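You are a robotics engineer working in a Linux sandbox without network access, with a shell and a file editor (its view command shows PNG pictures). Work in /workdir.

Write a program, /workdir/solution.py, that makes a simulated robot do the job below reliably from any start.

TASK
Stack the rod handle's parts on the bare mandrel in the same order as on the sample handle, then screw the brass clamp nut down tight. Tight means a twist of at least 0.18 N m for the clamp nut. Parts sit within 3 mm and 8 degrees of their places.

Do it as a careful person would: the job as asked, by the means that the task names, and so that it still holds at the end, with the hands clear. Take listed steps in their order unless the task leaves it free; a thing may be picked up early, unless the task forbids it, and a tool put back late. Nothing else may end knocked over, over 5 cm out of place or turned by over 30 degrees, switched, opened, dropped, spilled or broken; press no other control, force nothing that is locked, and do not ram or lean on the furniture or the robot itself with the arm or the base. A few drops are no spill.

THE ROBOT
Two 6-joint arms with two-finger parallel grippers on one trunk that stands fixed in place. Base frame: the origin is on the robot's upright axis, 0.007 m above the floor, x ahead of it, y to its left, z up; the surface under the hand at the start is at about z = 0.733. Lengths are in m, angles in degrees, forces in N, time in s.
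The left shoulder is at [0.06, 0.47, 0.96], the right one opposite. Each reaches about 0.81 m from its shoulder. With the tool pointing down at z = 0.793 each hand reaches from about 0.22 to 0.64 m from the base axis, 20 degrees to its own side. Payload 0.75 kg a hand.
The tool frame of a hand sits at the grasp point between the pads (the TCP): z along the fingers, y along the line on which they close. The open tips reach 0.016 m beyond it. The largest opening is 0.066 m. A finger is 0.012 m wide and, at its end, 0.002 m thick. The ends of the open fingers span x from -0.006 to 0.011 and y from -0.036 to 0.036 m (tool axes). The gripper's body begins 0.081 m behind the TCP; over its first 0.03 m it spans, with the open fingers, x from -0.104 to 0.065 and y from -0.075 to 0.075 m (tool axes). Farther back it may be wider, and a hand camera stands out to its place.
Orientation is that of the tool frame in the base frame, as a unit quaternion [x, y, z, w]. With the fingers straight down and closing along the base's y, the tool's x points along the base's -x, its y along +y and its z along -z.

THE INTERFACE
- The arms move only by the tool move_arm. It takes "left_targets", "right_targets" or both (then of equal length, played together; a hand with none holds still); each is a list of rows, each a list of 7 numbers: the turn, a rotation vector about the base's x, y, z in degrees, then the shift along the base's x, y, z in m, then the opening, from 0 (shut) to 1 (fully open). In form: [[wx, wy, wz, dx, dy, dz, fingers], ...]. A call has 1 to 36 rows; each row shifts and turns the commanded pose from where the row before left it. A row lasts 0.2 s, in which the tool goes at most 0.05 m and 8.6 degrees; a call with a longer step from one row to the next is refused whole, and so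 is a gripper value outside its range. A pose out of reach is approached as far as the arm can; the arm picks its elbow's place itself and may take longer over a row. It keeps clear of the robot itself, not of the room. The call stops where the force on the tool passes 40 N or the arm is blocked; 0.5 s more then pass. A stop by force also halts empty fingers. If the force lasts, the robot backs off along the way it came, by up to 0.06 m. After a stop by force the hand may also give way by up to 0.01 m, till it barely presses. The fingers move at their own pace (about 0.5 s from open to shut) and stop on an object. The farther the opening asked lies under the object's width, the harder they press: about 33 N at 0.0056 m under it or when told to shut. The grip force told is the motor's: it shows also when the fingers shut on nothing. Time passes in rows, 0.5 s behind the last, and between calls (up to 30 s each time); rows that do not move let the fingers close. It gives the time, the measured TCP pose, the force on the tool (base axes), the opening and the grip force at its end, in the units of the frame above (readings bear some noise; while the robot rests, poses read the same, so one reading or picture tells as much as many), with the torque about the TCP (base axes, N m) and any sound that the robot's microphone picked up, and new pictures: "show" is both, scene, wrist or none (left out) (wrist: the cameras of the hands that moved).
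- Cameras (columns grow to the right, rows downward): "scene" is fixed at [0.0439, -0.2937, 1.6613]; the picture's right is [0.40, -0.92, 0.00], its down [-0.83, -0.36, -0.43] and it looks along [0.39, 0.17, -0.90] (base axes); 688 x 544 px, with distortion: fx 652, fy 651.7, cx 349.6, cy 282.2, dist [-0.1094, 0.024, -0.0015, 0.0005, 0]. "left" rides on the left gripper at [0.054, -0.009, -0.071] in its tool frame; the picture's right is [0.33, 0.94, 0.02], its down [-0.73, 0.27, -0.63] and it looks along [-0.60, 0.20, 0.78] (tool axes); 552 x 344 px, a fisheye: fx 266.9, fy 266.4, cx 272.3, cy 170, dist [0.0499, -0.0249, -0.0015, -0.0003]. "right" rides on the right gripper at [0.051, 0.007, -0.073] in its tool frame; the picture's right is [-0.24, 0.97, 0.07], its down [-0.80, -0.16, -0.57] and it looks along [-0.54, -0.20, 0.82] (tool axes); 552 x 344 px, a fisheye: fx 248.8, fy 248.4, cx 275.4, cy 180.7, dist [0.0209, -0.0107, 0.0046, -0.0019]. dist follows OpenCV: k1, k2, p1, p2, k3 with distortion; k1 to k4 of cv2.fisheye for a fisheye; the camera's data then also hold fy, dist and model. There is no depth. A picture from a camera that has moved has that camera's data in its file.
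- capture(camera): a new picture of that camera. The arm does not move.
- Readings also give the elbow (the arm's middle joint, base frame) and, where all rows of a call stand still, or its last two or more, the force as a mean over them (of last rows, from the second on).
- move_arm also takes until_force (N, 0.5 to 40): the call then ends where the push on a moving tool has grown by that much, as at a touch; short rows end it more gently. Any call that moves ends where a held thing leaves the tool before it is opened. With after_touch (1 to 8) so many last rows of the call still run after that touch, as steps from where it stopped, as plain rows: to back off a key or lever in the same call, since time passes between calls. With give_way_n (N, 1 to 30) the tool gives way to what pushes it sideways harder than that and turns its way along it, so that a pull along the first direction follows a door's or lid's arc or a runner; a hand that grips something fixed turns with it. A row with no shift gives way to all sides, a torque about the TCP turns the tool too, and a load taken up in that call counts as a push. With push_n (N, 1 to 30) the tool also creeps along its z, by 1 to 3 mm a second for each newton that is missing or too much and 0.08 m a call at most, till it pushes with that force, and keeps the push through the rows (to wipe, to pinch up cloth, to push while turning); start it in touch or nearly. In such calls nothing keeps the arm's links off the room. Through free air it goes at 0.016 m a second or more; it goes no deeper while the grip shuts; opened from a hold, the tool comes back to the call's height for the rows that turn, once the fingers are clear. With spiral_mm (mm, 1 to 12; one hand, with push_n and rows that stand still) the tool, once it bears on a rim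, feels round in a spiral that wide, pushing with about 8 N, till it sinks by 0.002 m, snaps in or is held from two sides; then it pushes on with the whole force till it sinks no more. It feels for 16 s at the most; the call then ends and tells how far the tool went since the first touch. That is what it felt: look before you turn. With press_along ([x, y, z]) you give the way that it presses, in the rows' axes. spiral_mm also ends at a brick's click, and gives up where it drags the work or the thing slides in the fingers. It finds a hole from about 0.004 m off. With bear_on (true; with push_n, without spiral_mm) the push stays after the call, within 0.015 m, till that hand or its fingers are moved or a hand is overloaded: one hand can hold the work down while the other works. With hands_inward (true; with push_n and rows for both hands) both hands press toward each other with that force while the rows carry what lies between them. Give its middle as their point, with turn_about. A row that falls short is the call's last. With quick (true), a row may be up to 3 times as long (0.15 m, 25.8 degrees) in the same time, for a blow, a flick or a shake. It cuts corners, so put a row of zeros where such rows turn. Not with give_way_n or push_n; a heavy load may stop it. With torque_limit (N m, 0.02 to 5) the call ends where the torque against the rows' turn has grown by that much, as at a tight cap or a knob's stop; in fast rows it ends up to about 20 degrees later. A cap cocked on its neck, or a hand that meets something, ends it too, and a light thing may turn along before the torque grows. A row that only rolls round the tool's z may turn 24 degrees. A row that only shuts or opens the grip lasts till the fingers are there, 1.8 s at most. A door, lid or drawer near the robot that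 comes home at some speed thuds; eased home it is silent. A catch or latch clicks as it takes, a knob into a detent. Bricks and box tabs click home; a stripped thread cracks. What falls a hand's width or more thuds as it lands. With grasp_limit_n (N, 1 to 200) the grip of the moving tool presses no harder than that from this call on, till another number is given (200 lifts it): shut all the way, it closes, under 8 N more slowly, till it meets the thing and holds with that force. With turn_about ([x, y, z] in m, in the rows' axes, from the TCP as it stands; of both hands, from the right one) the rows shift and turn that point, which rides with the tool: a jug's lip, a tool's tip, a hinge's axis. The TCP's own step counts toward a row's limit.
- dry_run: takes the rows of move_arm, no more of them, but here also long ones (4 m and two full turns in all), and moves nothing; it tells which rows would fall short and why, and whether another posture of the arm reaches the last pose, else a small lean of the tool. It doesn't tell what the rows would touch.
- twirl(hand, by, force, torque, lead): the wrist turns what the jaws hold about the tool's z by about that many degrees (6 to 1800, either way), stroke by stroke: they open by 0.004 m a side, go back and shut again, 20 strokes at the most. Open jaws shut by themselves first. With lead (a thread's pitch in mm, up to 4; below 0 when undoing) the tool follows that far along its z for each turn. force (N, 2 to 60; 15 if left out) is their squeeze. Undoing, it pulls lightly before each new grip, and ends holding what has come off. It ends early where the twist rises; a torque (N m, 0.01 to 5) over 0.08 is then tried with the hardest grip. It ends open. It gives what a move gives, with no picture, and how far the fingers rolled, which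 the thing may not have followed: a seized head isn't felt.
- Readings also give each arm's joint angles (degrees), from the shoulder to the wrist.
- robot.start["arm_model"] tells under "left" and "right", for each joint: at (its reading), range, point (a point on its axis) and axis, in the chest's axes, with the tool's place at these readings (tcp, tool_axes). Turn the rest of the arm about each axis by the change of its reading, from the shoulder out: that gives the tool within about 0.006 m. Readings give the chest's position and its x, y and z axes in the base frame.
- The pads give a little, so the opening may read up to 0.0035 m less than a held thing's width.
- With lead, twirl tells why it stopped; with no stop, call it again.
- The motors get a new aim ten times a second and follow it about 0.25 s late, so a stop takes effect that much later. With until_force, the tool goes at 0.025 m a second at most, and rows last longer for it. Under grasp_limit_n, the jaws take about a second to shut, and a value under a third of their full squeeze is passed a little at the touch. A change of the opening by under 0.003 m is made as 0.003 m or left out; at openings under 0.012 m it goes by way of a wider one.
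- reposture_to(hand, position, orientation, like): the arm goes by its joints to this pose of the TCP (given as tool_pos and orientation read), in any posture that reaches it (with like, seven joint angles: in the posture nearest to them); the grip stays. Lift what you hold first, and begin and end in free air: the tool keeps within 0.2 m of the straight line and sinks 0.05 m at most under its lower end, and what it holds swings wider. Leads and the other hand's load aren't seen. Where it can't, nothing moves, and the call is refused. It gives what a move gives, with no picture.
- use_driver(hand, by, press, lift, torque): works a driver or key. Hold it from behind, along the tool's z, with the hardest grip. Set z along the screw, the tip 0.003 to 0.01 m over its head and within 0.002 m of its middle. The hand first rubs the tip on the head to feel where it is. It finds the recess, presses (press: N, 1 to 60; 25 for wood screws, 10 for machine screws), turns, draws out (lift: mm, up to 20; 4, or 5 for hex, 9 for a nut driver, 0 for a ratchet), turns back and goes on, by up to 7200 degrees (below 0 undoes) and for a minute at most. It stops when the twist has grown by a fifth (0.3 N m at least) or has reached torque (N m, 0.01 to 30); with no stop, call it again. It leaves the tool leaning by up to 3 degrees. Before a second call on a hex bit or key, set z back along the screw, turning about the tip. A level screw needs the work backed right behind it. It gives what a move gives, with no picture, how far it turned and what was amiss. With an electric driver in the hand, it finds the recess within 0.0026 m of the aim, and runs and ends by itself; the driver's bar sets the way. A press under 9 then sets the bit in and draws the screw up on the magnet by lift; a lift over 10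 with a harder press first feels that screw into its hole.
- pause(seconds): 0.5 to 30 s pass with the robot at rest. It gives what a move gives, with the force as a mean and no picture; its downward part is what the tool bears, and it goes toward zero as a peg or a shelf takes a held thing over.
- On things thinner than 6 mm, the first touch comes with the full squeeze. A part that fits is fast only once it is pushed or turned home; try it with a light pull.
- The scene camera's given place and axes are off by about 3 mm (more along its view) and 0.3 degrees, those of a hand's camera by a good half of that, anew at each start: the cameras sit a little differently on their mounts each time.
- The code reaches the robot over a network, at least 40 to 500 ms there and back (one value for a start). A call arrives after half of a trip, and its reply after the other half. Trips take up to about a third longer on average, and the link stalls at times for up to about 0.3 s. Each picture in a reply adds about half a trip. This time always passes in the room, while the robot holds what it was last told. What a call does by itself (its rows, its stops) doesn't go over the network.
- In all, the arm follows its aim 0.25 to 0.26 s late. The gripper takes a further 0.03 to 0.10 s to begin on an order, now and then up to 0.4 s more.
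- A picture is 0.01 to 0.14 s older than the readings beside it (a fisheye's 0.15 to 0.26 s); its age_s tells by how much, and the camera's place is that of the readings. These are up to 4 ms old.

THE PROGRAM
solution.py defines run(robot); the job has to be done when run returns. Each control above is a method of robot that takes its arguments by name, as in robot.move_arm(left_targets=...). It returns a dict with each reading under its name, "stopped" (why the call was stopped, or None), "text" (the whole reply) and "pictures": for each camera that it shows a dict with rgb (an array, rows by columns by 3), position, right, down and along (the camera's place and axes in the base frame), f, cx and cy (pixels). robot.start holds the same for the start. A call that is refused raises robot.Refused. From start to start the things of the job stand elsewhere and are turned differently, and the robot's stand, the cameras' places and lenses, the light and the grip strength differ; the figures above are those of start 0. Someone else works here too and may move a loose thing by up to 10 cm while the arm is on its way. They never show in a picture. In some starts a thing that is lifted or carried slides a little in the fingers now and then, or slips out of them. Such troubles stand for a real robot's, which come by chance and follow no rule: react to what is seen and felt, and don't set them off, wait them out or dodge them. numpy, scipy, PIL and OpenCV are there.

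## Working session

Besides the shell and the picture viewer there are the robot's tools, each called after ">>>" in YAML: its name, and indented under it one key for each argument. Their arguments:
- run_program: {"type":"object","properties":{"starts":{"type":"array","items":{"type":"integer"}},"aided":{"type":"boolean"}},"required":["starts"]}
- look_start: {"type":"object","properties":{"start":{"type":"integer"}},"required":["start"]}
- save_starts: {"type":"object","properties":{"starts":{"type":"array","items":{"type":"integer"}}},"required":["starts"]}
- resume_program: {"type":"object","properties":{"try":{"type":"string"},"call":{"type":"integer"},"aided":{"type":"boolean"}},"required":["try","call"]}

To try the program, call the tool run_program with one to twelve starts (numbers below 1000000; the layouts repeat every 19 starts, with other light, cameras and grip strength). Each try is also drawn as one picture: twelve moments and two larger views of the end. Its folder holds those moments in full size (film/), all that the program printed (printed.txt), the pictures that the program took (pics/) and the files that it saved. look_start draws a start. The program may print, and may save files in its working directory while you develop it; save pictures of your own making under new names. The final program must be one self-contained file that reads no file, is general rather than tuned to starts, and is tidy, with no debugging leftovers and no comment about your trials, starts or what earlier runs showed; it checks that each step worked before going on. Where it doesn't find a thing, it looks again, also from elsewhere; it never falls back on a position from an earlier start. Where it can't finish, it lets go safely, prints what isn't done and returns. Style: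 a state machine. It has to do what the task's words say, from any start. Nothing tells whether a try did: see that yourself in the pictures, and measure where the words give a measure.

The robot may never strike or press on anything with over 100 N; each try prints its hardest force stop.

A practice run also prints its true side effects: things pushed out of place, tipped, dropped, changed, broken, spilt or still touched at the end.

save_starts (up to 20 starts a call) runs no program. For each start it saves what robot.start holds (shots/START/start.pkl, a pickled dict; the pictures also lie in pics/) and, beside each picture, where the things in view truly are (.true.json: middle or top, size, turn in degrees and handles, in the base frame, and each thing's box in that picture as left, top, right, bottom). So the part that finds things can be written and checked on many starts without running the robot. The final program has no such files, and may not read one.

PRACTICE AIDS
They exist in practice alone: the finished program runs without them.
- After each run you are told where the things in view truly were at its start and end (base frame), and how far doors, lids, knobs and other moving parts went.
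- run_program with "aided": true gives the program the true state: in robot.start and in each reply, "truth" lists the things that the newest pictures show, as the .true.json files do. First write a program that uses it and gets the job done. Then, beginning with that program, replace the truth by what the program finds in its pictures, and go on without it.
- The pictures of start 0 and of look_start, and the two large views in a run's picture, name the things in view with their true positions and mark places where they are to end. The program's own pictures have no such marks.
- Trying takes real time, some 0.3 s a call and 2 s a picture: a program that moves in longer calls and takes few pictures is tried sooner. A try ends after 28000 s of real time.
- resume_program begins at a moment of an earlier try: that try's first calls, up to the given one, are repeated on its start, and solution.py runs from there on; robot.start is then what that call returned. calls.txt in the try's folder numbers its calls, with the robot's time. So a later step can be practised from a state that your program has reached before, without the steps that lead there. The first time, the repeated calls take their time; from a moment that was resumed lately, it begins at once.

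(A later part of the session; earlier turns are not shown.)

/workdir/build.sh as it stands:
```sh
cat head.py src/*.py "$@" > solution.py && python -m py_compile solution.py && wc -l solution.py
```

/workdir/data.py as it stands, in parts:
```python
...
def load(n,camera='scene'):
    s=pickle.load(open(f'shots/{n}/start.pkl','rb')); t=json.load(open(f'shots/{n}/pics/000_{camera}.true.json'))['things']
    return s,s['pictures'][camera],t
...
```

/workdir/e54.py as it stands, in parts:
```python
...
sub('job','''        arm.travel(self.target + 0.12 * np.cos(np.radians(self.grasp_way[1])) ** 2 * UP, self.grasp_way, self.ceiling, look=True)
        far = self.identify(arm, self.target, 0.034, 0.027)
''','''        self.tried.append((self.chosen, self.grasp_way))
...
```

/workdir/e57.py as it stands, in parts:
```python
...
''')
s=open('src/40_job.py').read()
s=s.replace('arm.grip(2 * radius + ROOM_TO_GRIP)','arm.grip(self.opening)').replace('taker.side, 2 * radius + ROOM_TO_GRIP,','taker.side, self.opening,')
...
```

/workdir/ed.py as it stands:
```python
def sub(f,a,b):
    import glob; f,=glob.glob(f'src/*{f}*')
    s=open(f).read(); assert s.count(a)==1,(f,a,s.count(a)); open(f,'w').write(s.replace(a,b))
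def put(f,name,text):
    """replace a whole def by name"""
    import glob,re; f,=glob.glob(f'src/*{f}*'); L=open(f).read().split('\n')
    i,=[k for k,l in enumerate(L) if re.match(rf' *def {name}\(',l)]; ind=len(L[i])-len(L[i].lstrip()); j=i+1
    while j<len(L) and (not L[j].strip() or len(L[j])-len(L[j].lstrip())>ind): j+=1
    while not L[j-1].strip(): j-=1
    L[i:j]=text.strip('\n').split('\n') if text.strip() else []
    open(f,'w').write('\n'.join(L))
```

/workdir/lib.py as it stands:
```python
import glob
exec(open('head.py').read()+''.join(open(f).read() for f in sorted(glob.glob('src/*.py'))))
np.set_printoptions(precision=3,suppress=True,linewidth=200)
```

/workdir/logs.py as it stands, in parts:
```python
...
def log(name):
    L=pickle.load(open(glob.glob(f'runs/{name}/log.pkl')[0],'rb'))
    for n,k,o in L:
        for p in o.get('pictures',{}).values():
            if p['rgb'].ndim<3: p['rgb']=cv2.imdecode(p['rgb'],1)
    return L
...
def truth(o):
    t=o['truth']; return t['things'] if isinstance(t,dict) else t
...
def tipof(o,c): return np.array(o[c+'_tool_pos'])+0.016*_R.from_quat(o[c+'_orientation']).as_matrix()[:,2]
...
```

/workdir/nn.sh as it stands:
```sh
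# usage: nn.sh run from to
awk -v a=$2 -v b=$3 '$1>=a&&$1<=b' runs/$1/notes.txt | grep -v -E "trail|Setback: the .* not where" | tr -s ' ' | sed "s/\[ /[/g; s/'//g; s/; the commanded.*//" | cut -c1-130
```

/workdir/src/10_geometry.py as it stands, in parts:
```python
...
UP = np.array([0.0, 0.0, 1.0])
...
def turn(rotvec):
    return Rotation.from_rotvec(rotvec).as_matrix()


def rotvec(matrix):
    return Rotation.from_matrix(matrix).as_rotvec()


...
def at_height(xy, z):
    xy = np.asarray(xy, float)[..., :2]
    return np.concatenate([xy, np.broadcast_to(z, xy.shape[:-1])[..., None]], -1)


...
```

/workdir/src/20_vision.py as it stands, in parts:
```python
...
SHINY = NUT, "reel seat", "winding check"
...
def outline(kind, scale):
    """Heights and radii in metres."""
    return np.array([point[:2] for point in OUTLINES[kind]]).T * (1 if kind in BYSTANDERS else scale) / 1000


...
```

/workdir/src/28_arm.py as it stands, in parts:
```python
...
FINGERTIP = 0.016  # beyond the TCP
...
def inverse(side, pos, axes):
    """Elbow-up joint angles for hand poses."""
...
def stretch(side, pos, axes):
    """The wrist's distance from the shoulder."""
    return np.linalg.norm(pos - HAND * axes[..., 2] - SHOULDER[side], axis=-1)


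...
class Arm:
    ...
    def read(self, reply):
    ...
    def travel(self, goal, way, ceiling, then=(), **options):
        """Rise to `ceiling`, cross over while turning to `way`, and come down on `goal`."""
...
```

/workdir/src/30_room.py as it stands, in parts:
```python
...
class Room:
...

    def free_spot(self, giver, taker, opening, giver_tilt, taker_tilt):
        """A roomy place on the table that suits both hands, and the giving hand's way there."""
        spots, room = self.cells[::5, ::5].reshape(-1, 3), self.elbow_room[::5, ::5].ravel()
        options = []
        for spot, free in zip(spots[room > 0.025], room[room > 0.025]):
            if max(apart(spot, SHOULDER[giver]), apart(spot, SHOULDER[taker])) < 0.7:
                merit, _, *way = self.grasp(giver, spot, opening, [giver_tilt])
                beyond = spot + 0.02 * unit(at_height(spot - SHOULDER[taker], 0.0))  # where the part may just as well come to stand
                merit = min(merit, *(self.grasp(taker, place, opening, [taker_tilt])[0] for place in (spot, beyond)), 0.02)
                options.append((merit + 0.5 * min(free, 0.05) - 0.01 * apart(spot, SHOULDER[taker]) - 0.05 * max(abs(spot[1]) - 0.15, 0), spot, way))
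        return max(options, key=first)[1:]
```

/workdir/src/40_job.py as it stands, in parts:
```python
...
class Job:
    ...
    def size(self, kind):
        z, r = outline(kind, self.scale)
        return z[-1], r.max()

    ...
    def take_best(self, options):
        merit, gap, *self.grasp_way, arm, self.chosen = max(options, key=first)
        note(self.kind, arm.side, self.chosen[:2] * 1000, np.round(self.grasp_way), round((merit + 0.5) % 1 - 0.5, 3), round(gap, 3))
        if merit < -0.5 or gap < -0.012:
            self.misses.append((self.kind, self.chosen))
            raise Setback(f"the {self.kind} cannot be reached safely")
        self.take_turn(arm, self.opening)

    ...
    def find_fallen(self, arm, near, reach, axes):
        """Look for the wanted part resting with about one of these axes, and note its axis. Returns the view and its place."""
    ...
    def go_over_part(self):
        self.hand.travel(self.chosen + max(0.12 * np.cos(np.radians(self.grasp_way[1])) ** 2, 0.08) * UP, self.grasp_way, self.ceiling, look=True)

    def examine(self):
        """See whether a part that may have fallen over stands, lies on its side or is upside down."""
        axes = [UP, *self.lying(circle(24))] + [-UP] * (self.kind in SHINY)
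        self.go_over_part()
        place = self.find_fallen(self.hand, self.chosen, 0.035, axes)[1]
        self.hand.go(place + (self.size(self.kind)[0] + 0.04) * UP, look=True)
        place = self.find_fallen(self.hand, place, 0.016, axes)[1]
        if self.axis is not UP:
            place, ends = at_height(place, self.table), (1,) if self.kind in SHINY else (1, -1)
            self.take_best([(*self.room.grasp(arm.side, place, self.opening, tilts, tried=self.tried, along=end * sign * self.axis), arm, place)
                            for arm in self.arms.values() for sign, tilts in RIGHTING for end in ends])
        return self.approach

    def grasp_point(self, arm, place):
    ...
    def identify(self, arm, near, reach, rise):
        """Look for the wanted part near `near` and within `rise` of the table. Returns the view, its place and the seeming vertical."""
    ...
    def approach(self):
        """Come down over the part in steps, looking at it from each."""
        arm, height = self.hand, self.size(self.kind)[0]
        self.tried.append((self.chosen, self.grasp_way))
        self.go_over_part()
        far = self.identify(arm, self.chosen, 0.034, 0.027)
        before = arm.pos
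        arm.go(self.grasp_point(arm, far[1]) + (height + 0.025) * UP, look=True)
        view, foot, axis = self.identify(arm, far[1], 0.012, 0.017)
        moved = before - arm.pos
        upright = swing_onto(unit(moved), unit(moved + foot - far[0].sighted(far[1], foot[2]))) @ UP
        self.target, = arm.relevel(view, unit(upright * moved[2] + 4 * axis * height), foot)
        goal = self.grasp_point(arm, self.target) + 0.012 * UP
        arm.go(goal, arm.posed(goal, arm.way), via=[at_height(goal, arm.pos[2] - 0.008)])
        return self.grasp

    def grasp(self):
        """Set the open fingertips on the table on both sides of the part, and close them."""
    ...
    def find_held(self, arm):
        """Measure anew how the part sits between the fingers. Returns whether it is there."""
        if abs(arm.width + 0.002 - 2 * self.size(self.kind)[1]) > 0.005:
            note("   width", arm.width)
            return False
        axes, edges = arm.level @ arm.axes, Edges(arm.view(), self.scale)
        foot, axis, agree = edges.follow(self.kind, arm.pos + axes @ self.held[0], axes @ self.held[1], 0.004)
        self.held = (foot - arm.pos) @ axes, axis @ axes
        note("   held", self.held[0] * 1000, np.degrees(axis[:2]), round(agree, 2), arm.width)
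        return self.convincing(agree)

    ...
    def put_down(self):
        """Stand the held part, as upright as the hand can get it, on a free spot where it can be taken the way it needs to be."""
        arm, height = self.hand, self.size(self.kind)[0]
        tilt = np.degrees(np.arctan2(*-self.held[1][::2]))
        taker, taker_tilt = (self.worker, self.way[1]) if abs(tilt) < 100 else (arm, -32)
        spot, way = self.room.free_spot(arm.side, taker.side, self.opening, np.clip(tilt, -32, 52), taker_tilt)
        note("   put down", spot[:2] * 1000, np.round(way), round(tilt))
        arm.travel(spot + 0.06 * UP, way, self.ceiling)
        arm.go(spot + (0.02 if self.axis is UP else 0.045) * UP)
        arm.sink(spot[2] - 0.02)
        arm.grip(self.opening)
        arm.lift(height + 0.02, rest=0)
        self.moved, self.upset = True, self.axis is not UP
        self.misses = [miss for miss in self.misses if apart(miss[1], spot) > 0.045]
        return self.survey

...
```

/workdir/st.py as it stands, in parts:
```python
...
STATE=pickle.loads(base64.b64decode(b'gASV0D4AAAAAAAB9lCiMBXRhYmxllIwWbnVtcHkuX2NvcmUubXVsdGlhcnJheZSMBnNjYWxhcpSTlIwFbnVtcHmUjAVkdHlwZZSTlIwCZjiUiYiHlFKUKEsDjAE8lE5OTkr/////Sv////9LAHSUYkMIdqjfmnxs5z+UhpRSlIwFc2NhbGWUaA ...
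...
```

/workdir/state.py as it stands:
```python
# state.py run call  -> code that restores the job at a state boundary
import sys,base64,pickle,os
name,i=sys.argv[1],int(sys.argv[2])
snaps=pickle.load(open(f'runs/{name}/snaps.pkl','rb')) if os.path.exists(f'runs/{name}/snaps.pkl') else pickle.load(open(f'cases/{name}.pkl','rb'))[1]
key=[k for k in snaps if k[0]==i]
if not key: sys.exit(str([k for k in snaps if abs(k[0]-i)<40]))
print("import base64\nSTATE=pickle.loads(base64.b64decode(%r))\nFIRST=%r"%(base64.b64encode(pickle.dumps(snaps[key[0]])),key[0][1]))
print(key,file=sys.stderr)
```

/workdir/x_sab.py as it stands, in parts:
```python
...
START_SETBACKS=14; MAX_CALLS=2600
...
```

```bash
cd /workdir; sh nn.sh 040_start37 1 120 | grep -v -E "part \[|kinds" | cut -c1-100| head -50; echo; sh nn.sh 040_start37 311 460 | cut -c1-90 | grep -v -E "^[0-9]+ (off|fallen)"| head -70
```

```text
2 fallen [90. -500. 732.] 0.0
2 long cork left [352.6 170.9] [-28. 0.] 0.007 0.007
3 lies [-10.7 14.2 -147.3] -20 [0. 0. 100.] 0.87 [0.69, 0.65, 0.7, 0.68, 0.73, 0.72, 0.8, 1.55]
4 lies [0.7 -2.5 -90. ] -21 [0. 0. 100.] 0.83 [0.53, 0.5, 0.63, 0.55, 0.58, 0.67, 0.65, 1.47]
9 fallen [298. -270. 732.] 0.0
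10 search 0.3 0.2 [(0.76, array([341.6, 190.6]))]
10 long cork left [341.6 190.6] [-141. 0.] 0.014 0.021
11 lies [-0.4 -8. -150.6] -21 [0. 0. 100.] 0.88 [0.55, 0.61, 0.62, 0.7, 0.73, 0.75, 0.67, 1.54]
12 lies [4.2 -0.5 -87.6] -22 [0. 0. 100.] 0.78 [0.46, 0.61, 0.47, 0.49, 0.47, 0.53, 0.5, 1.38]
17 fallen [430. -120. 732.] 0.0
18 search 0.3 0.2 [(0.3, array([313.9, -247.9]))]
19 search 0.48 0.15 [(0.29, array([313.9, -247.9]))]
21 search 0.3 0.0 [(0.29, array([313.9, -247.9]))]
23 search 0.4 0.38 [(0.28, array([313.9, -247.9]))]
25 search 0.48 -0.15 [(0.27, array([313.9, -247.9]))]
26 search 0.3 -0.2 [(0.26, array([313.9, -247.9]))]
27 search 0.4 -0.38 [(0.25, array([313.9, -247.9]))]
27 Setback: the long cork is not in sight
30 fallen [590. -118. 732.] 0.0
30 long cork right [313.7 -247.7] [95. 0.] 0.019 0.047
31 lies [0.4 6. -132.8] -3 [-38.3 92.4 0. ] 0.93 [0.63, 1.46, 1.44, 1.44, 1.38, 1.38, 1.44, 0.73]
32 lies [-0.9 -0. -85.3] 0 [36.1 -93.3 0. ] 0.88 [1.43, 0.56, 0.63, 1.39, 1.43, 1.39, 1.43, 0.6]
32 long cork right [313.8 -243.3] [108. 34.] 0.014 0.068
33 lies [2.1 -4.9 -89. ] 1 [34.2 -94. 0. ] 0.93 [0.57, 1.53, 1.53]
34 lies [4.4 -10.1 -73.4] 1 [34.7 -93.8 0. ] 0.93 [1.5, 0.47, 1.5]
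41 touch True -0.6 [-0.4 -0.1 -2.4] 0.89
41 off [-5.2 0.7 -3.4] 1.1
47 touch True 0.6 [-0.5 4.8 -2.4] 0.8
47 off [-6.2 -3.1 -3.4] 9.5
53 touch True -0.1 [-0.8 9.9 -2.8] 0.88
53 off [-3. -0.1 -3.4] 3.0
59 touch True 0.0 [-1. 8.1 -3.2] 0.93
59 off [-1.7 -0.9 -3.4] 5.3
60 held [-24.1 -1.3 6.8] [16.4 -54.9] 0.86 0.0268
61 put down [270. -40.] [-44. -32.] -53
84 fallen [270. -48. 732.] 0.8
84 long cork left [279.3 -55.2] [41. 0.] 0.023 0.035
85 lies [-2.4 -9.9 -120. ] 2 [0. 0. 100.] 1.0 [0.53, 0.51, 0.53, 0.5, 0.48, 0.51, 0.56, 1.74]
86 lies [-1. -1.5 -90. ] 0 [0. 0. 100.] 1.0 [0.56, 0.51, 0.57, 0.59, 0.58, 0.48, 0.58, 1.75]
98 touch True 0.4 [-0.1 -0.6 -0.2] 0.93
98 off [-3.2 -3.5 0. ] 7.7
113 touch True 0.1 [0.6 0.1 -0.4] 0.9
113 off [1.8 -1.3 0. ] 6.5
114 held [-2.4 0.2 0.4] [-0.7 1. ] 0.81 0.0266
116 held [-2.3 0.7 0.5] [-2. 2.8] 0.87 0.0266
116 tip [0.1 0.2 -0. ] [0.1 0.2 0. 0.6] False 1.06

311 Setback: sabotage
315 reel seat right [277.4 -83.1] [43. 0.] 0.024 0.031
316 lies [-18.8 25.7 -127.1] -2 [91. -41.4 0.2] 0.67 [0.49, 0.73, 0.86, 0.9, 1.21, 1.18, 0
317 lies [0.9 -1.4 -103.6] -7 [90.5 -42.6 0.2] 0.64 [0.53, 1.19, 0.92, 1.2, 0.94, 1.21, 0.
317 reel seat left [261.3 -58.9] [-27. 0.] -0.012 0.004
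319 lies [1. -20.2 -127.8] -8 [92.7 -37.5 0.2] 0.67 [1.14, 1.19, 1.22]
320 lies [0.2 0.9 -87.1] -6 [92.5 -38.1 0.2] 0.61 [1.13, 1.1, 1.09]
326 touch True 7.4 [-1.9 0.6 8.1] 0.55
327 width 0.0175
328 Setback: the reel seat was not caught
332 reel seat right [276.9 -85.4] [37. 0.] 0.026 0.035
333 lies [-19.2 24.6 -127.3] -1 [88.9 -45.8 0.2] 0.7 [0.85, 0.72, 0.88, 0.91, 1.24, 1.22, 
334 lies [2.9 -0.6 -104. ] -7 [89.2 -45.1 0.2] 0.68 [0.64, 0.59, 0.94, 0.98, 1.23, 1.23, 0
334 reel seat left [260.2 -62.8] [-27. 0.] -0.026 0.004
336 lies [0.3 -22.2 -131.6] -8 [89.6 -44.3 0.2] 0.59 [1.13, 1.14, 1.14]
337 lies [-1.8 1.5 -82. ] -6 [89. -45.6 0.2] 0.6 [1.08, 0.8, 1.1]
344 touch True 6.8 [-2.2 -0.4 6.6] 0.6
345 width 0.0175
346 Setback: the reel seat was not caught
350 reel seat right [278. -85.5] [42. 0.] 0.028 0.032
351 lies [-21.6 25.1 -126.4] -1 [88.9 -45.9 0.2] 0.6 [0.53, 0.6, 0.89, 0.76, 1.15, 1.13, 0
352 lies [2.1 -1.3 -103.7] -5 [88.9 -45.8 0.2] 0.67 [0.58, 0.61, 0.95, 1.0, 1.21, 1.17, 0.
352 reel seat right [260.9 -61.4] [154. 0.] -0.024 -0.003
353 lies [-5. -2.6 -125.2] -1 [87.2 -49. 0.2] 0.56 [1.04, 1.07, 1.1]
354 lies [4.2 -0.5 -87.4] -2 [88.8 -46. 0.2] 0.53 [0.57, 0.96, 1.04]
364 touch True 0.5 [3.5 -3. 2. ] 0.61
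370 touch True 0.4 [1.2 -0.9 1.8] 0.56
371 width 0.018
372 Setback: the reel seat was not caught
376 reel seat right [278.4 -83.6] [43. 0.] 0.026 0.032
377 lies [-18.3 24.8 -127.7] -1 [90.2 -43.2 0.2] 0.63 [0.65, 0.63, 0.82, 0.95, 1.15, 1.16,
378 lies [1.1 -0.8 -104.3] -6 [89.4 -44.8 0.2] 0.62 [0.6, 1.16, 0.92, 1.15, 0.94, 1.16, 0.
378 reel seat left [262.2 -61.3] [-27. 0.] -0.032 0.004
380 lies [0.7 -20.2 -124.5] -8 [90.8 -41.9 0.2] 0.66 [0.91, 1.23, 1.23]
381 lies [-0.8 1. -89.8] -6 [89.5 -44.5 0.2] 0.6 [1.09, 1.1, 1.12]
387 touch True 6.9 [-2.2 -0.5 7.3] 0.64
388 width 0.0171
389 Setback: the reel seat was not caught
393 reel seat right [279.2 -84.5] [48. 0.] 0.028 0.03
394 lies [-18.3 21.6 -125.8] -1 [88.8 -46.1 0.2] 0.62 [1.05, 0.6, 0.88, 0.94, 1.13, 1.14, 
395 lies [-0. 2.4 -102.2] -4 [88.6 -46.3 0.2] 0.65 [1.17, 0.7, 0.93, 0.91, 1.16, 1.21, 0.5
395 reel seat right [261.4 -61.2] [154. 0.] -0.035 -0.003
396 lies [-4.6 -1.8 -126.3] 0 [87.5 -48.5 0.2] 0.57 [1.05, 1.09, 1.1]
397 lies [-0.4 -1.1 -84.9] 2 [92.1 -39. 0.2] 0.47 [0.94, 0.63, 0.92]
408 touch True -3.2 [4.2 -0.8 0.4] 0.33
408 Setback: the fingers do not get round the reel seat
412 reel seat right [279.2 -84.5] [48. 0.] 0.028 0.03
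413 lies [-19.9 19.4 -127.3] -2 [89.2 -45.1 0.2] 0.63 [0.51, 0.58, 0.82, 0.76, 1.13, 1.15,
414 lies [0.5 -0.6 -101.7] -4 [87.4 -48.5 0.2] 0.63 [0.53, 0.71, 0.9, 0.86, 1.13, 1.17, 0.
414 reel seat right [261.9 -63.6] [148. 20.] -0.034 -0.004
415 lies [-0.7 -1. -109.7] -1 [87.2 -48.9 0.2] 0.5 [0.58, 0.86, 0.93]
416 lies [5.9 -2.1 -86.5] -1 [87.5 -48.5 0.2] 0.52 [0.91, 0.76, 0.95]
424 touch True 1.4 [3.1 -1. 1.5] 0.59
433 touch True 1.3 [0.1 -0.2 0.2] 0.55
434 held [-25.7 -1.4 0.5] [48.3 -30.8] 0.41 0.0184
435 put down [290. 0.] [-86. -32.] -70
458 reel seat left [306.3 13.5] [-104. 0.] 0.01 0.023
459 lies [-17.6 -1.4 -122.7] 0 [-7. 99.8 0.2] 0.58 [0.58, 1.05, 0.58, 0.89, 1.08, 1.05, 0.
460 lies [-1.5 -3.2 -99. ] -1 [-6.3 99.8 0.2] 0.51 [0.51, 0.5, 0.93, 0.93, 0.9, 0.94, 0.51
460 reel seat right [286. 10.7] [95. 20.] -0.088 -0.031
460 Setback: the reel seat cannot be reached safely
```

```bash
cd /workdir; export OMP_NUM_THREADS=1; cat > e58.py <<'E'
from ed import *
sub('job','''        if abs(arm.width + 0.002 - 2 * self.size(self.kind)[1]) > 0.005:
''','''        widths = 2 * (self.size(self.kind)[1] if self.axis is UP else outline(self.kind, self.scale)[1])
        if np.min(abs(arm.width + 0.002 - widths)) > 0.005:
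''')
sub('job','''        taker, taker_tilt = (self.worker, self.way[1]) if abs(tilt) < 100 else (arm, -32)
        spot, way = self.room.free_spot(arm.side, taker.side, self.opening, np.clip(tilt, -32, 52), taker_tilt)
''','''        taker, taker_tilt = (self.worker, self.way[1]) if abs(tilt) < 100 else (arm, -32)
        spot, way = self.room.free_spot(arm.side, taker.side, self.opening, np.clip(tilt, -32, 52), taker_tilt, 0.05 if self.axis is UP else 0.11)
''')
sub('room','def free_spot(self, giver, taker, opening, giver_tilt, taker_tilt):','def free_spot(self, giver, taker, opening, giver_tilt, taker_tilt, wanted):')
sub('room','"""A roomy place on the table that suits both hands, and the giving hand\'s way there."""','"""A place that suits both hands, if possible with the `wanted` room round it, and the giving hand\'s way there."""')
sub('room','min(free, 0.05)','min(free, wanted)')
E
python e58.py; grep -n -E "Setback|clamp nut" runs/036_start19/notes.txt | head -12 | cut -c1-100; python state.py 036_start19 690
```

```text
57:162 Setback: the butt ring does not go on
248:710 clamp nut right [308.5 -58.2] [71.  8.] 0.017 0.029
256:725 Setback: stopped in row 4 (right hand): the held thing left the tool; the commanded pose is 
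257:729 clamp nut right [310.  -98.7] [86.  8.] 0.018 0.043
296:816 Setback: the clamp nut does not go on
299:841 Setback: the stand is not where it was
302:851 clamp nut right [266.9 -45.8] [136.   6.] 0.01 0.029
312:865 Setback: the stand is not where it was
314:890 Setback: the stand is not where it was
322:915 clamp nut right [ 265.2 -141.7] [142.   8.] 0.011 0.03
364:1030 Setback: the clamp nut does not go on
367:1054 Setback: the stand is not where it was[(652, 'grasp'), (665, 'thread'), (706, 'release'), (708, 'survey'), (710, 'choose'), (710, 'approach'), (713, 'grasp'), (725, 'recover'), (727, 'survey'), (729, 'choose'), (729, 'approach')]
```

```bash
cd /workdir; python state.py 036_start19 725 > st.py; cat >> st.py <<'E'
STATE['upset']=True; STATE['stand_to_tip']=STATE['tip']-STATE['stand']; START_SETBACKS=24; MAX_CALLS=600
E
sh build.sh dev.py st.py exp.py
```

```text
1654 solution.py[(725, 'recover')]
```

>>> resume_program:
  try: "036_start19"
  call: 725
  aided: true

```text
start 19: the program ran to its end; ended at 1848 s after 325 calls; force stops 0; side effects: none; picture: runs/041_start19/film.png
truly, at the start (base frame, m): mandrel stand middle [0.412, -0.026, 0.845], turned -83.0 degrees; butt ring middle [0.222, -0.181, 0.739], turned -4.0 degrees; trim ring middle [0.259, 0.012, 0.737], turned 38.0 degrees; long cork grip middle [0.342, -0.15, 0.755], turned -107.0 degrees; burl ring middle [0.437, -0.159, 0.738], turned 164.0 degrees; trim ring middle [0.332, -0.299, 0.737], turned 5.0 degrees; rod reel seat middle [0.389, -0.217, 0.761], turned 69.0 degrees; trim ring middle [0.331, -0.247, 0.737], turned -32.0 degrees; short cork grip middle [0.28, 0.068, 0.745], turned 4.0 degrees; burl ring middle [0.269, 0.115, 0.738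], turned 107.0 degrees; winding check middle [0.323, 0.004, 0.737], turned -147.0 degrees; clamp nut middle [0.312, -0.053, 0.74], turned -22.0 degrees; lid middle [0.541, -0.097, 0.943], turned -94.0 degrees; sample rod handle middle [0.409, 0.091, 0.847], turned -101.0 degrees; water bottle middle [0.541, -0.097, 0.839], turned -94.0 degrees; soaking tub middle [0.538, -0.231, 0.768], turned -96.0 degrees
truly, at the end (base frame, m): mandrel stand middle [0.412, -0.026, 0.845], turned -83.0 degrees; butt ring middle [0.412, -0.026, 0.76], turned -46.0 degrees; trim ring middle [0.411, -0.026, 0.896], turned -43.0 degrees; long cork grip middle [0.411, -0.026, 0.796], turned 36.0 degrees; burl ring middle [0.411, -0.026, 0.824], turned 128.0 degrees; trim ring middle [0.411, -0.026, 0.833], turned -163.0 degrees; rod reel seat middle [0.412, -0.026, 0.864], turned 49.0 degrees; trim ring middle [0.411, -0.026, 0.77], turned -49.0 degrees; short cork grip middle [0.411, -0.026, 0.912], turned -80.0 degrees; burl ring middle [0.411, -0.026, 0.929], turned -72.0 degrees; winding check middle [0.411, -0.026, 0.94], turned -23.0 degrees; clamp nut middle [0.325, -0.347, 0.746], turned 15.0 degrees; power switch middle [0.54, -0.562, 0.835], turned to 12.0 degrees (shut -12.0, open 12.0); motor shaft middle [0.488, -0.702, 0.817], turned to -0.0 degrees (shut 0.0, open 360.0); take-up spool middle [0.467, -0.744, 0.817], turned -26.0 degrees; speed dial middle [0.572, -0.572, 0.834], turned to 0.0 degrees (shut 0.0, open 240.0)
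truly, parts that move: power switch turns from -12 (shut) to 12 (open) degrees: 12 at the start, 12 to 12 on the way, 12 at the end; motor shaft turns from 0 (shut) to 360 (open) degrees: -0 at the start, -0 to -0 on the way, -0 at the end; speed dial turns from 0 (shut) to 240 (open) degrees: 0 at the start, 0 to 0 on the way, 0 at the end; line guide slides from -50 (shut) to 36 (open) mm: 0 at the start, 0 to 0 on the way, 0 at the end; drag knob turns from 0 (shut) to 240 (open) degrees: 120 at the start, 120 to 120 on the way, 120 at the end; jog button slides from 0 (shut) to 4 (open) mm: -0 at the start, -0 to -0 on the way, -0 at the end
103 Setback: out of reach
245 Setback: the clamp nut was not caught
296 Setback: the clamp nut is not where it was
308 Setback: the clamp nut is not in sight
311 Setback: the clamp nut cannot be reached safely
323 Setback: the clamp nut is not in sight
325 Not done: still to be put on the mandrel: clamp nut
325 Not done: the nut is not tight.
```

```bash
cd /workdir; sh nn.sh 041_start19 1 312 | sed -E 's/(lies.*\] [0-9.]+) \[.*/\1/' | cut -c1-90 | grep -v -E "^[0-9]+ (off|search)"| head -90
```

```text
4 fallen [90. -500. 746.6] 0.0
4 clamp nut right [332.2 -77.9] [85. 8.] 0.006 0.022
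5 lies [3.2 -4.7 -152.4] -11 [-0. -0. -100.] 0.79
6 lies [1.9 2.1 -48.5] -5 [-0. -0. -100.] 0.91
6 clamp nut left [339. -78.4] [-9. 34.] 0.011 0.032
8 lies [-1.2 10.9 -101.9] -16 [0. 0. -100.] 0.87
9 lies [-1.9 -4.3 -41.7] -17 [0. 0. -100.] 0.83
15 touch True 5.7 [0.4 -0.6 0.5] 0.68
36 touch True -2.3 [11. -0.7 -5. ] 0.68
37 held [-7. -1.4 -4.9] [-0.7 1.2] 0.69 0.0255
38 put down [290. 60.] [-91. -32.] -145
68 fallen [286. 62. 746.6] 0.61
68 clamp nut right [286.5 63.1] [79. 8.] 0.021 0.029
69 lies [5.1 -5.1 -126.3] -13 [0. 0. 100.] 0.75
70 lies [-2.8 -2.1 -70.9] -4 [-0. -0. -100.] 0.87
70 clamp nut right [293.9 61.8] [60. 0.] 0.019 0.032
71 lies [-6.3 -8.6 -151.3] -10 [0. 0. -100.] 0.76
72 lies [4.6 20.5 -20.5] -4 [0. 0. -100.] 0.88
90 touch True -3.2 [1.4 -0.1 0.4] 0.86
100 touch True 0.1 [-1.9 -2.3 3.2] 0.85
101 held [2.1 0.6 -16.9] [-0.2 -0.1] 0.84 0.0256
102 put down [310. -200.] [95. -32.] -178
103 Setback: out of reach
103 put down [310. -200.] [95. -32.] -178
135 fallen [308. -194. 746.6] 0.61
135 clamp nut right [308.7 -192.7] [84. 8.] 0.018 0.052
136 lies [6. 13.8 -151.3] -6 [-0. -0. -100.] 0.82
137 lies [7.8 0.7 -53.4] -6 [-0. -0. -100.] 0.88
137 clamp nut left [314.1 -191.8] [-87. 46.] 0.02 0.036
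139 lies [-0.8 3.9 -95.9] -17 [0. 0. -100.] 0.79
140 lies [-3.2 5.9 -41.3] -17 [0. 0. -100.] 0.63
150 touch True 2.5 [-0.3 3.3 0.7] 0.5
173 touch True 0.3 [1.1 -10. -2. ] 0.61
198 touch True -0.2 [1.2 -11.9 -2.4] 0.62
221 touch True 0.4 [1.7 -11.3 -2.3] 0.6
243 touch True 1.5 [2. -14. -3.1] 0.65
244 width 0.0
245 Setback: the clamp nut was not caught
249 fallen [214. -500. 746.6] 0.11
249 clamp nut right [307.6 -204.5] [89. 8.] 0.019 0.053
250 lies [8. 19.2 -158.9] -14 [0. 0. 100.] 0.7
251 lies [5. -6.2 -45.5] -6 [-0. -0. -100.] 0.88
251 clamp nut right [313.5 -203.3] [94. -32.] 0.017 0.04
252 lies [-9.1 3.6 -121.2] -9 [0. 0. -100.] 0.82
253 lies [6.1 6.5 -32.1] -2 [0. 0. -100.] 0.65
265 touch True -10.1 [1.1 1.6 -5.8] 0.79
266 held [7.3 1.2 -20.5] [-0.6 -1.4] 0.63 0.0258
267 put down [350. -340.] [102. 52.] 149
292 fallen [322. -348. 746.6] 0.4
292 clamp nut right [321.3 -345.5] [67. 8.] 0.021 0.061
293 lies [9.1 12. -137.4] 11 [31.7 -94.8 0. ] 0.53
294 lies [8. -2.4 -66. ] -4 [-28.7 95.8 0. ] 0.71
294 clamp nut right [327.7 -346.4] [-71. 46.] 0.015 0.047
296 lies [-35.5 -22.9 -103.2] 5 [-2.9 100. 0. ] 0.0
300 fallen [216. -500. 746.6] 0.03
308 Setback: the clamp nut is not in sight
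311 fallen [350. 138. 746.6] 0.01
311 clamp nut right [616.9 -44.7] [-113. 8.] 0.006 -0.046
311 Setback: the clamp nut cannot be reached safely
```

```bash
cd /workdir; export OMP_NUM_THREADS=1; cat > e59.py <<'E'
from ed import *
import re
s=open('src/40_job.py').read()
s=re.sub(r'RIGHTING = .*','''# Ways to take a fallen part, from those that can turn it farthest: heading towards its top (1) or its foot (-1), and tilt.
RIGHTING = (1, -32), (1, -22), (-1, 34), (1, 0), (-1, 20), (1, 20), (-1, 0)''',s)
open('src/40_job.py','w').write(s)
sub('job','''        if self.axis is not UP:
            place, ends = at_height(place, self.table), (1,) if self.kind in SHINY else (1, -1)
            self.take_best([(*self.room.grasp(arm.side, place, self.opening, tilts, tried=self.tried, along=end * sign * self.axis), arm, place)
                            for arm in self.arms.values() for sign, tilts in RIGHTING for end in ends])
        return self.approach
''','''        self.chosen = at_height(place, self.table)
        return self.approach if self.axis is UP else self.choose_righting

    def choose_righting(self):
        """Decide how to take the fallen part, so that it can be stood up again. A plain part may stand on either end."""
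        options = []
        for arm, (rank, (sign, tilt)), end in product(self.arms.values(), enumerate(RIGHTING), (1,) if self.kind in SHINY else (1, -1)):
            merit, *rest = self.room.grasp(arm.side, self.chosen, self.opening, [tilt], tried=self.tried, along=end * sign * self.axis)
            options.append((merit - 0.007 * rank, *rest, arm, self.chosen))
        self.take_best(options)
        return self.approach
''')
sub('job','merit, gap, *self.grasp_way, arm, self.chosen = max(options, key=first)','merit, gap, *self.grasp_way, arm, self.chosen = max(options, key=lambda option: option[0] - 0.1 * (option[1] < -0.012))')
E
python e59.py; cat head.py
```

```text
from collections import Counter
from functools import cache, reduce
from operator import itemgetter

import cv2
import numpy as np
from scipy.ndimage import distance_transform_edt
from scipy.spatial.transform import Rotation
```

```bash
cd /workdir; export OMP_NUM_THREADS=1; sed -i 's/^from operator/from itertools import product\nfrom operator/' head.py; cat > e60.py <<'E'
from ed import *
sub('job','''        self.take_best(options)
        return self.examine''','''        self.take_best(options)
        self.target = self.chosen
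        return self.examine''')
sub('job','self.hand.travel(self.chosen +','self.hand.travel(self.target +')
sub('job','self.find_fallen(self.hand, self.chosen, 0.035','self.find_fallen(self.hand, self.target, 0.035')
sub('job','self.chosen = at_height(place, self.table)','self.target = at_height(place, self.table)')
sub('job','self.room.grasp(arm.side, self.chosen, self.opening, [tilt]','self.room.grasp(arm.side, self.target, self.opening, [tilt]')
sub('job','self.tried.append((self.chosen, self.grasp_way))','self.tried.append((self.target, self.grasp_way))')
sub('job','self.identify(arm, self.chosen, 0.034','self.identify(arm, self.target, 0.034')
E
python e60.py; sed -i 's/START_SETBACKS=24/START_SETBACKS=27/' st.py; sh build.sh dev.py st.py exp.py
```

```text
1663 solution.py
```

>>> resume_program:
  try: "036_start19"
  call: 725
  aided: true

```text
start 19: the program ran to its end; ended at 2179 s after 484 calls; force stops 0; side effects: none; picture: runs/042_start19/film.png
truly, at the start (base frame, m): mandrel stand middle [0.412, -0.026, 0.845], turned -83.0 degrees; butt ring middle [0.222, -0.181, 0.739], turned -4.0 degrees; trim ring middle [0.259, 0.012, 0.737], turned 38.0 degrees; long cork grip middle [0.342, -0.15, 0.755], turned -107.0 degrees; burl ring middle [0.437, -0.159, 0.738], turned 164.0 degrees; trim ring middle [0.332, -0.299, 0.737], turned 5.0 degrees; rod reel seat middle [0.389, -0.217, 0.761], turned 69.0 degrees; trim ring middle [0.331, -0.247, 0.737], turned -32.0 degrees; short cork grip middle [0.28, 0.068, 0.745], turned 4.0 degrees; burl ring middle [0.269, 0.115, 0.738], turned 107.0 degrees; winding check middle [0.323, 0.004, 0.737], turned -147.0 degrees; clamp nut middle [0.312, -0.053, 0.74], turned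 -22.0 degrees; lid middle [0.541, -0.097, 0.943], turned -94.0 degrees; sample rod handle middle [0.409, 0.091, 0.847], turned -101.0 degrees; water bottle middle [0.541, -0.097, 0.839], turned -94.0 degrees; soaking tub middle [0.538, -0.231, 0.768], turned -96.0 degrees
truly, at the end (base frame, m): mandrel stand middle [0.412, -0.019, 0.845], turned -117.0 degrees; butt ring middle [0.412, -0.019, 0.76], turned -80.0 degrees; trim ring middle [0.411, -0.019, 0.896], turned -78.0 degrees; long cork grip middle [0.411, -0.019, 0.796], turned 1.0 degrees; burl ring middle [0.411, -0.019, 0.824], turned 93.0 degrees; trim ring middle [0.411, -0.019, 0.833], turned 162.0 degrees; rod reel seat middle [0.411, -0.019, 0.865], turned 14.0 degrees; trim ring middle [0.412, -0.019, 0.77], turned -84.0 degrees; short cork grip middle [0.411, -0.019, 0.912], turned -116.0 degrees; burl ring middle [0.411, -0.019, 0.93], turned -108.0 degrees; winding check middle [0.411, -0.019, 0.94], turned -60.0 degrees; clamp nut middle [0.412, -0.019, 0.952], turned -146.0 degrees; power switch middle [0.54, -0.562, 0.835], turned to 12.0 degrees (shut -12.0, open 12.0); motor shaft middle [0.488, -0.702, 0.817], turned to -0.0 degrees (shut 0.0, open 360.0); take-up spool middle [0.467, -0.744, 0.817], turned -26.0 degrees; speed dial middle [0.572, -0.572, 0.834], turned to 0.0 degrees (shut 0.0, open 240.0)
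truly, parts that move: power switch turns from -12 (shut) to 12 (open) degrees: 12 at the start, 12 to 12 on the way, 12 at the end; motor shaft turns from 0 (shut) to 360 (open) degrees: -0 at the start, -0 to -0 on the way, -0 at the end; speed dial turns from 0 (shut) to 240 (open) degrees: 0 at the start, 0 to 0 on the way, 0 at the end; line guide slides from -50 (shut) to 36 (open) mm: 0 at the start, 0 to 0 on the way, 0 at the end
7 Setback: out of reach
482 tighten [0.0, 0.2, 0.25, 0.22, 0.28, 0.27, 0.29, 0.36, 0.37, 0.31, 0.42] -13.2
484 Done: the handle is stacked and the nut is tight.
```

```bash
cd /workdir; export OMP_NUM_THREADS=1; cat tg1.py; cat logs.py; sh nn.sh 042_start19 1 484 | sed -E 's/(lies.*\] [0-9.]+) \[.*/\1/' | cut -c1-90 | grep -E "clamp nut|put down|Setback|STOPPED|IN |torque"
```

```text
import sys,re
from logs import *
from scipy.spatial.transform import Rotation as R
for run in sys.argv[1:]:
    L=pickle.load(open(f'runs/{run}/log.pkl','rb')); S=pickle.load(open(f'runs/{run}/snaps.pkl','rb'))
    k=min(k for k in S if k[1]=='tighten'); side=S[k]['worker']; print(run,side,S[k]['way'][1]); line=[]; base=None
    for i in range(k[0],min(len(L),k[0]+int(110))):
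        o=L[i][2]
        if side+'_moment' not in o: continue
        z=R.from_quat(o[side+'_orientation']).as_matrix()[:,2]; T={t['name']:t for t in truth(o)}
        if 'clamp nut' not in T or 'mandrel stand' not in T: continue
        y=np.array([T['clamp nut']['yaw']-T['mandrel stand']['yaw'],T['mandrel stand']['yaw']])
        if base is None: base=y
        d=-((y-base+180)%360-180); w=np.array(L[i][1][side+'_targets'])[:,2].sum()
        if abs(w)>1.5: line.append(f"{'' if o[side+'_finger_force']>5 else 'o'}{-z@o[side+'_moment']*100:.0f}({d[0]:.0f},{d[1]:.0f})")
    print('  ',*line)
import pickle,glob
import cv2
def log(name):
    L=pickle.load(open(glob.glob(f'runs/{name}/log.pkl')[0],'rb'))
    for n,k,o in L:
        for p in o.get('pictures',{}).values():
            if p['rgb'].ndim<3: p['rgb']=cv2.imdecode(p['rgb'],1)
    return L
def pics(L,cams=('left','right')):
    return [(i,c,p,o) for i,(n,k,o) in enumerate(L) if i for c,p in o.get('pictures',{}).items() if c in cams]
def truth(o):
    t=o['truth']; return t['things'] if isinstance(t,dict) else t
import numpy as np
from scipy.spatial.transform import Rotation as _R
def tipof(o,c): return np.array(o[c+'_tool_pos'])+0.016*_R.from_quat(o[c+'_orientation']).as_matrix()[:,2]
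def nearest(o,c): return min((t for t in truth(o) if 'size' in t),key=lambda t:np.linalg.norm((t['centre']-tipof(o,c))[:2]))
def exact(name):
    """log with the lossless pictures"""
    import os
    L=pickle.load(open(f'runs/{name}/log.pkl','rb'))
    for c in ('scene','left','right'):
        fs=sorted(glob.glob(f'runs/{name}/pics/*_{c}.png'),key=lambda f:int(os.path.basename(f).split('_')[0]))
        ps=[o['pictures'][c] for n,k,o in L if c in o.get('pictures',{})]
        if len(fs)!=len(ps): print('count',c,len(fs),len(ps))
        for j,p in enumerate(ps): p['rgb']=np.ascontiguousarray(cv2.imread(fs[j])[...,::-1]) if j<len(fs) else cv2.imdecode(p['rgb'],1)
    return L
4 clamp nut right [332.2 -77.9] [85. 8.] 0.006 0.022
6 clamp nut right [332.2 -77.9] [-95. -32.] 0.005 0.027
7 Setback: out of reach
10 clamp nut right [332.2 -77.9] [85. 8.] 0.006 0.022
12 clamp nut left [332.2 -77.9] [-3. 34.] -0.001 0.033
62 put down [290. 60.] [-91. -32.] -145
94 clamp nut right [279.1 63.1] [98. 8.] 0.013 0.028
96 clamp nut left [279.1 63.1] [-91. -32.] 0.01 0.029
105 put down [270. -140.] [-113. 52.] 150
144 clamp nut right [269. -143.2] [129. 8.] 0.012 0.032
146 clamp nut right [269. -143.2] [69. 0.] -0.027 0.022
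171 put down [350. -260.] [102. -32.] -89
208 clamp nut right [350.8 -227. ] [82. 8.] 0.02 0.084
240 STOPPED [-0.2 -2.1 0.7] drop -3.9
249 STOPPED [0.6 -2.3 0.6] drop -3.9
259 STOPPED [-1.4 -1.4 0.1] drop -3.5
270 STOPPED [0.9 -0.9 -7.2] drop -3.3
436 stopped in row 9 (right hand): the torque grew by the amount asked
```

```bash
cd /workdir; export OMP_NUM_THREADS=1; python tg1.py 042_start19 036_start{14,21,24,26,29,33}; python - <<'E'
from logs import *
for run in ('042_start19','041_start19'):
    L=pickle.load(open(f'runs/{run}/log.pkl','rb'))
    i=7 if '42' in run else 103
    t=L[i][2]['text']; print([l[:330] for l in t.split('\n') if 'reach' in l or 'joint' in l])
for run in ['042_start19']+[f'036_start{k}' for k in (14,21,24,26,29,33)]:
    L=pickle.load(open(f'runs/{run}/log.pkl','rb')); S=pickle.load(open(f'runs/{run}/snaps.pkl','rb')); last=None; out=[]
    for i,(n,k,o) in enumerate(L):
        if 'truth' not in o: continue
        for t in truth(o):
            if t['name']=='mandrel stand' and (last is None or abs(t['yaw']-last)>4): last=t['yaw']; out.append((i,max((k for k in S if k[0]<max(i,1)),key=lambda k:k[0])[1][:4],round(last)))
    print(run,out)
E
```

```text
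042_start19 right 10
   o-2(-0,-0) o1(-0,-0) 20(2,1) 25(4,1) 22(7,1) 28(9,1) 27(11,1) 29(14,1) 36(16,1) 37(17,1) 31(19,2) 42(19,2) o0(20,2) o-2(20,2)
036_start14 left 0
   o1(-0,-0) o-1(-0,-0) 9(2,-0) 18(5,-0) 15(8,-0) 17(9,1) 21(12,1) 21(13,1) 13(13,1) 22(13,1) 24(15,1) 24(17,1) 28(19,1) 29(22,1) o-1(22,1) o1(22,1)
036_start21 left 0
   o-3(-0,-0) o-0(-0,-0) 11(2,-0) 15(5,-0) 15(7,-0) 19(10,-0) 18(13,-0) 18(13,-0) 10(14,-0) 7(14,-0) 13(14,-0) 19(14,-0) 23(14,-0) 25(17,-0) 28(19,-0) 22(20,-0) 21(20,-0) 19(20,-0) o-2(20,-0) o-0(20,-0) o3(20,-0) 11(20,-0) 10(21,-0) 13(21,-0) 16(21,-0) 25(21,1) 29(22,2) 28(24,2) o1(24,2) o-0(24,2)
036_start24 left 2
   o-2(-0,-0) o0(-0,-0) 13(2,-0) 13(3,-0) 14(3,-0) 15(4,-0) 17(7,-0) 22(8,-0) 24(11,-0) 26(13,-0) 31(14,-0) 25(16,-0) 25(16,-0) 17(16,-0) 18(16,-0) 18(16,-0) 17(17,-0) 26(17,-0) o-2(17,-0) o3(17,-0) o2(17,-0) 24(17,-0) 30(18,-0) 27(17,3) 29(18,5) o0(18,5) o-1(18,5)
036_start26 right 18
   o1(-0,-0) o4(-0,-0) 8(-0,-0) 14(-0,-0) 13(2,-0) 13(4,-0) 17(6,-0) 21(9,-0) 22(12,-0) 23(14,-0) 21(14,1) 13(14,1) 19(14,1) 9(14,1) 13(14,1) 19(14,1) 26(15,1) 16(16,2) o-0(16,2) o-1(16,2) o2(16,2) 24(16,2) 21(17,2) 16(17,2) 18(17,2) 14(16,3) 11(16,3) 11(16,3) 8(16,3) 17(17,3) 25(17,3) 19(18,3) 19(18,3) 18(18,3) 11(18,3) 9(19,3) 12(19,3) o-2(19,3) o3(19,3) o-2(19,3) 17(19,3) 21(19,3) 24(19,3) 18(20,3) 20(20,3) 13(20,3) 11(20,3) 3(20,3) 10(20,3) 9(19,4) 21(20,4) 21(20,4) 18(20,4)
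036_start29 right 0
   o-1(-0,-0) o-2(-0,-0) 8(-0,-0) 13(2,-0) 14(4,-0) 21(6,-0) 17(8,-0) 26(11,-0) 30(13,-0) 30(16,-0) o-1(16,-0) o-1(16,-0) o0(16,-0) o-3(16,-0) o1(16,-0) o0(16,-0) -6(16,-0) o0(16,-0) o3(16,-0) o1(16,-0) o2(16,-0) o0(16,-0) o6(16,-0) 29(16,-0) 29(16,-0) 22(16,-0) 12(16,-0) 12(16,-0) 11(16,-0) 23(16,-0) 29(17,-0) 26(18,-0) 23(18,-0) 22(18,-0) 23(17,1) 13(17,1) 15(18,1) 28(18,1) 26(18,3) o-1(18,3) o-5(18,3) o2(18,3)
036_start33 left 0
   o-0(-0,-0) o-2(-0,-0) 10(2,-0) 14(5,-0) 16(8,-0) 15(11,-0) 18(14,-0) 23(16,-0) 22(19,-0) 26(21,-0) 34(23,-0) o1(23,-0) o0(23,-0)
['left_joint angles: [-21.7, -31.3, 0.0, 113.8, 1.3, 97.3, -21.9]', 'right_joint angles: [52.7, 40.1, 0.0, 17.9, 5.1, 124.9, 19.9]', 'right hand out of reach, approached as far as the arm can: row 16 (row 16: joint 5 at its end (1 is at the shoulder); short by 0.002 m and 3.0 degrees)', "right joints allow a turn about the tool's z of: [150.0, -190.0]"]
['left_joint angles: [-21.2, -30.8, 0.0, 114.4, 0.1, 96.6, -21.3]', 'right_joint angles: [62.9, 44.7, 0.0, 15.7, 4.3, 105.2, 0.0]', 'right hand out of reach, approached as far as the arm can: row 10 (row 10: the arm is stretched; short by 0.016 m and 5.0 degrees)', "right joints allow a turn about the tool's z of: [170.0, -170.0]"]
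042_start19 [(0, 'reco', -83), (426, 'run_', -97), (430, 'run_', -115)]
036_start14 [(0, 'surv', -68), (1300, 'run_', -75), (1332, 'run_', -85)]
036_start21 [(0, 'surv', -55), (1317, 'run_', -63)]
036_start24 [(0, 'surv', -88), (883, 'run_', -95), (940, 'run_', -105), (1008, 'tigh', -111)]
036_start26 [(0, 'surv', -84), (897, 'run_', -90), (904, 'run_', -100), (933, 'run_', -108), (1085, 'tigh', -114), (1087, 'tigh', -119)]
036_start29 [(0, 'surv', 179), (867, 'run_', 174), (1003, 'tigh', 169), (1022, 'run_', 163), (1046, 'tigh', 158), (1052, 'tigh', 153), (1162, 'run_', 147), (1249, 'run_', 141), (1323, 'tigh', 136), (1417, 'tigh', 130), (1569, 'run_', 121)]
036_start33 [(0, 'surv', -68), (757, 'run_', -84), (779, 'run_', -95), (818, 'run_', -101)]
```

```bash
cd /workdir; export OMP_NUM_THREADS=1; python - <<'E'
from lib import *; from logs import *
np.set_printoptions(precision=1,suppress=True,linewidth=250)
L=pickle.load(open('runs/036_start19/log.pkl','rb')); print(L[725][2]['stopped'])
for run,lo,hi in (('036_start19',640,730),('042_start19',0,100),('041_start19',0,140)):
    L=pickle.load(open(f'runs/{run}/log.pkl','rb')); S=pickle.load(open(f'runs/{run}/snaps.pkl','rb'))
    for k,s in S.items():
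        if lo<=k[0]<hi and k[1]=='choose':
            a=s['arms']['right']; o=L[k[0]][2]; ax=Rotation.from_quat(o['right_orientation']).as_matrix()
            print(run,k,(tipof(o,'right')-a['aim'])*1000,np.degrees(rotvec(ax@a['aim_axes'].T)))
E
```

```text
stopped in row 4 (right hand): the held thing left the tool; the commanded pose is now the measured oneTraceback (most recent call last):
  File "<stdin>", line 8, in <module>
KeyError: 'right_orientation'
```

```bash
cd /workdir; export OMP_NUM_THREADS=1; python - <<'E'
from lib import *; from logs import *
np.set_printoptions(precision=1,suppress=True,linewidth=250)
for run,lo,hi in (('036_start19',640,730),('042_start19',0,100),('041_start19',0,140)):
    L=pickle.load(open(f'runs/{run}/log.pkl','rb')); S=pickle.load(open(f'runs/{run}/snaps.pkl','rb'))
    for k,s in S.items():
        if lo<=k[0]<hi and k[1]=='choose':
            a=s['arms']['right']; o=L[k[0]-1][2]; ax=Rotation.from_quat(o['right_orientation']).as_matrix()
            print(run,k,(tipof(o,'right')-a['aim'])*1000,np.degrees(rotvec(ax@a['aim_axes'].T)))
for run,i in (('042_start19',6),('041_start19',102)):
    L=pickle.load(open(f'runs/{run}/log.pkl','rb')); S=pickle.load(open(f'runs/{run}/snaps.pkl','rb')); a=[s for k,s in S.items() if k[0]==i][-1]['arms']['right']
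    tcp,ax=a['aim']-FINGERTIP*a['aim_axes'][:,2],a['aim_axes']
    for j,r in enumerate(np.array(L[i+1][1]['right_targets'])):
        tcp=tcp+r[3:6]; ax=turn(np.radians(r[:3]))@ax; p=tcp+FINGERTIP*ax[:,2]
        if 7<j<18 and j%2: print(j+1,p*1000,np.degrees(inverse('right',p,ax)),round(stretch('right',p,ax),3))
E
```

```text
036_start19 (649, 'choose') [1.4 0.9 6.3] [1.1 0.4 0.1]
036_start19 (710, 'choose') [2.1 2.3 7.6] [1.4 0.4 0.2]
036_start19 (729, 'choose') [4.  2.2 8.5] [ 0.3 -0.1  0. ]
042_start19 (4, 'choose') [ 7.6  6.4 22.7] [ 0.  -1.8  0.3]
042_start19 (10, 'choose') [2.3 0.1 4.1] [ 1.   0.6 -0. ]
042_start19 (94, 'choose') [1.6 1.3 1.7] [0.8 0.6 0.1]
041_start19 (4, 'choose') [ 7.6  6.4 22.7] [ 0.  -1.8  0.3]
041_start19 (68, 'choose') [ 7.1  8.3 20.5] [-0.1 -1.7  0.4]
041_start19 (135, 'choose') [-0.2 -8.9 25.6] [ 0.9 -1.3  0.4]
10 [ 333.6  -87.1 1076.6] [ 51.4  23.   52.    6.7 102.7 -18.5] 0.568
12 [ 334.   -86.4 1076.6] [ 52.1  26.2  46.6   5.3 107.5  -4.6] 0.577
14 [ 334.5  -85.7 1076.6] [ 52.2  30.1  40.1   5.4 113.1   9.1] 0.587
16 [ 334.9  -85.  1076.6] [ 51.7  33.5  34.4   7.  117.5  22.8] 0.594
18 [ 335.3  -84.3 1076.6] [ 50.5  34.1  33.6   9.8 118.   36.5] 0.594
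10 [ 298.2    9.5 1076.6] [ 61.8  35.2  31.7   4.6 103.   -4.2] 0.596
12 [ 300.4  -28.6 1076.6] [ 60.5  34.9  31.5   2.4 111.7 -11.6] 0.596
14 [ 302.5  -66.7 1076.6] [ 59.5  32.4  36.1  -1.2 116.7 -19.6] 0.592
16 [ 304.7 -104.8 1076.6] [ 58.8  27.6  45.   -6.  117.7 -27.8] 0.58
18 [ 306.8 -142.9 1076.6] [ 58.3  22.9  54.  -11.6 117.8 -35.7] 0.564
```

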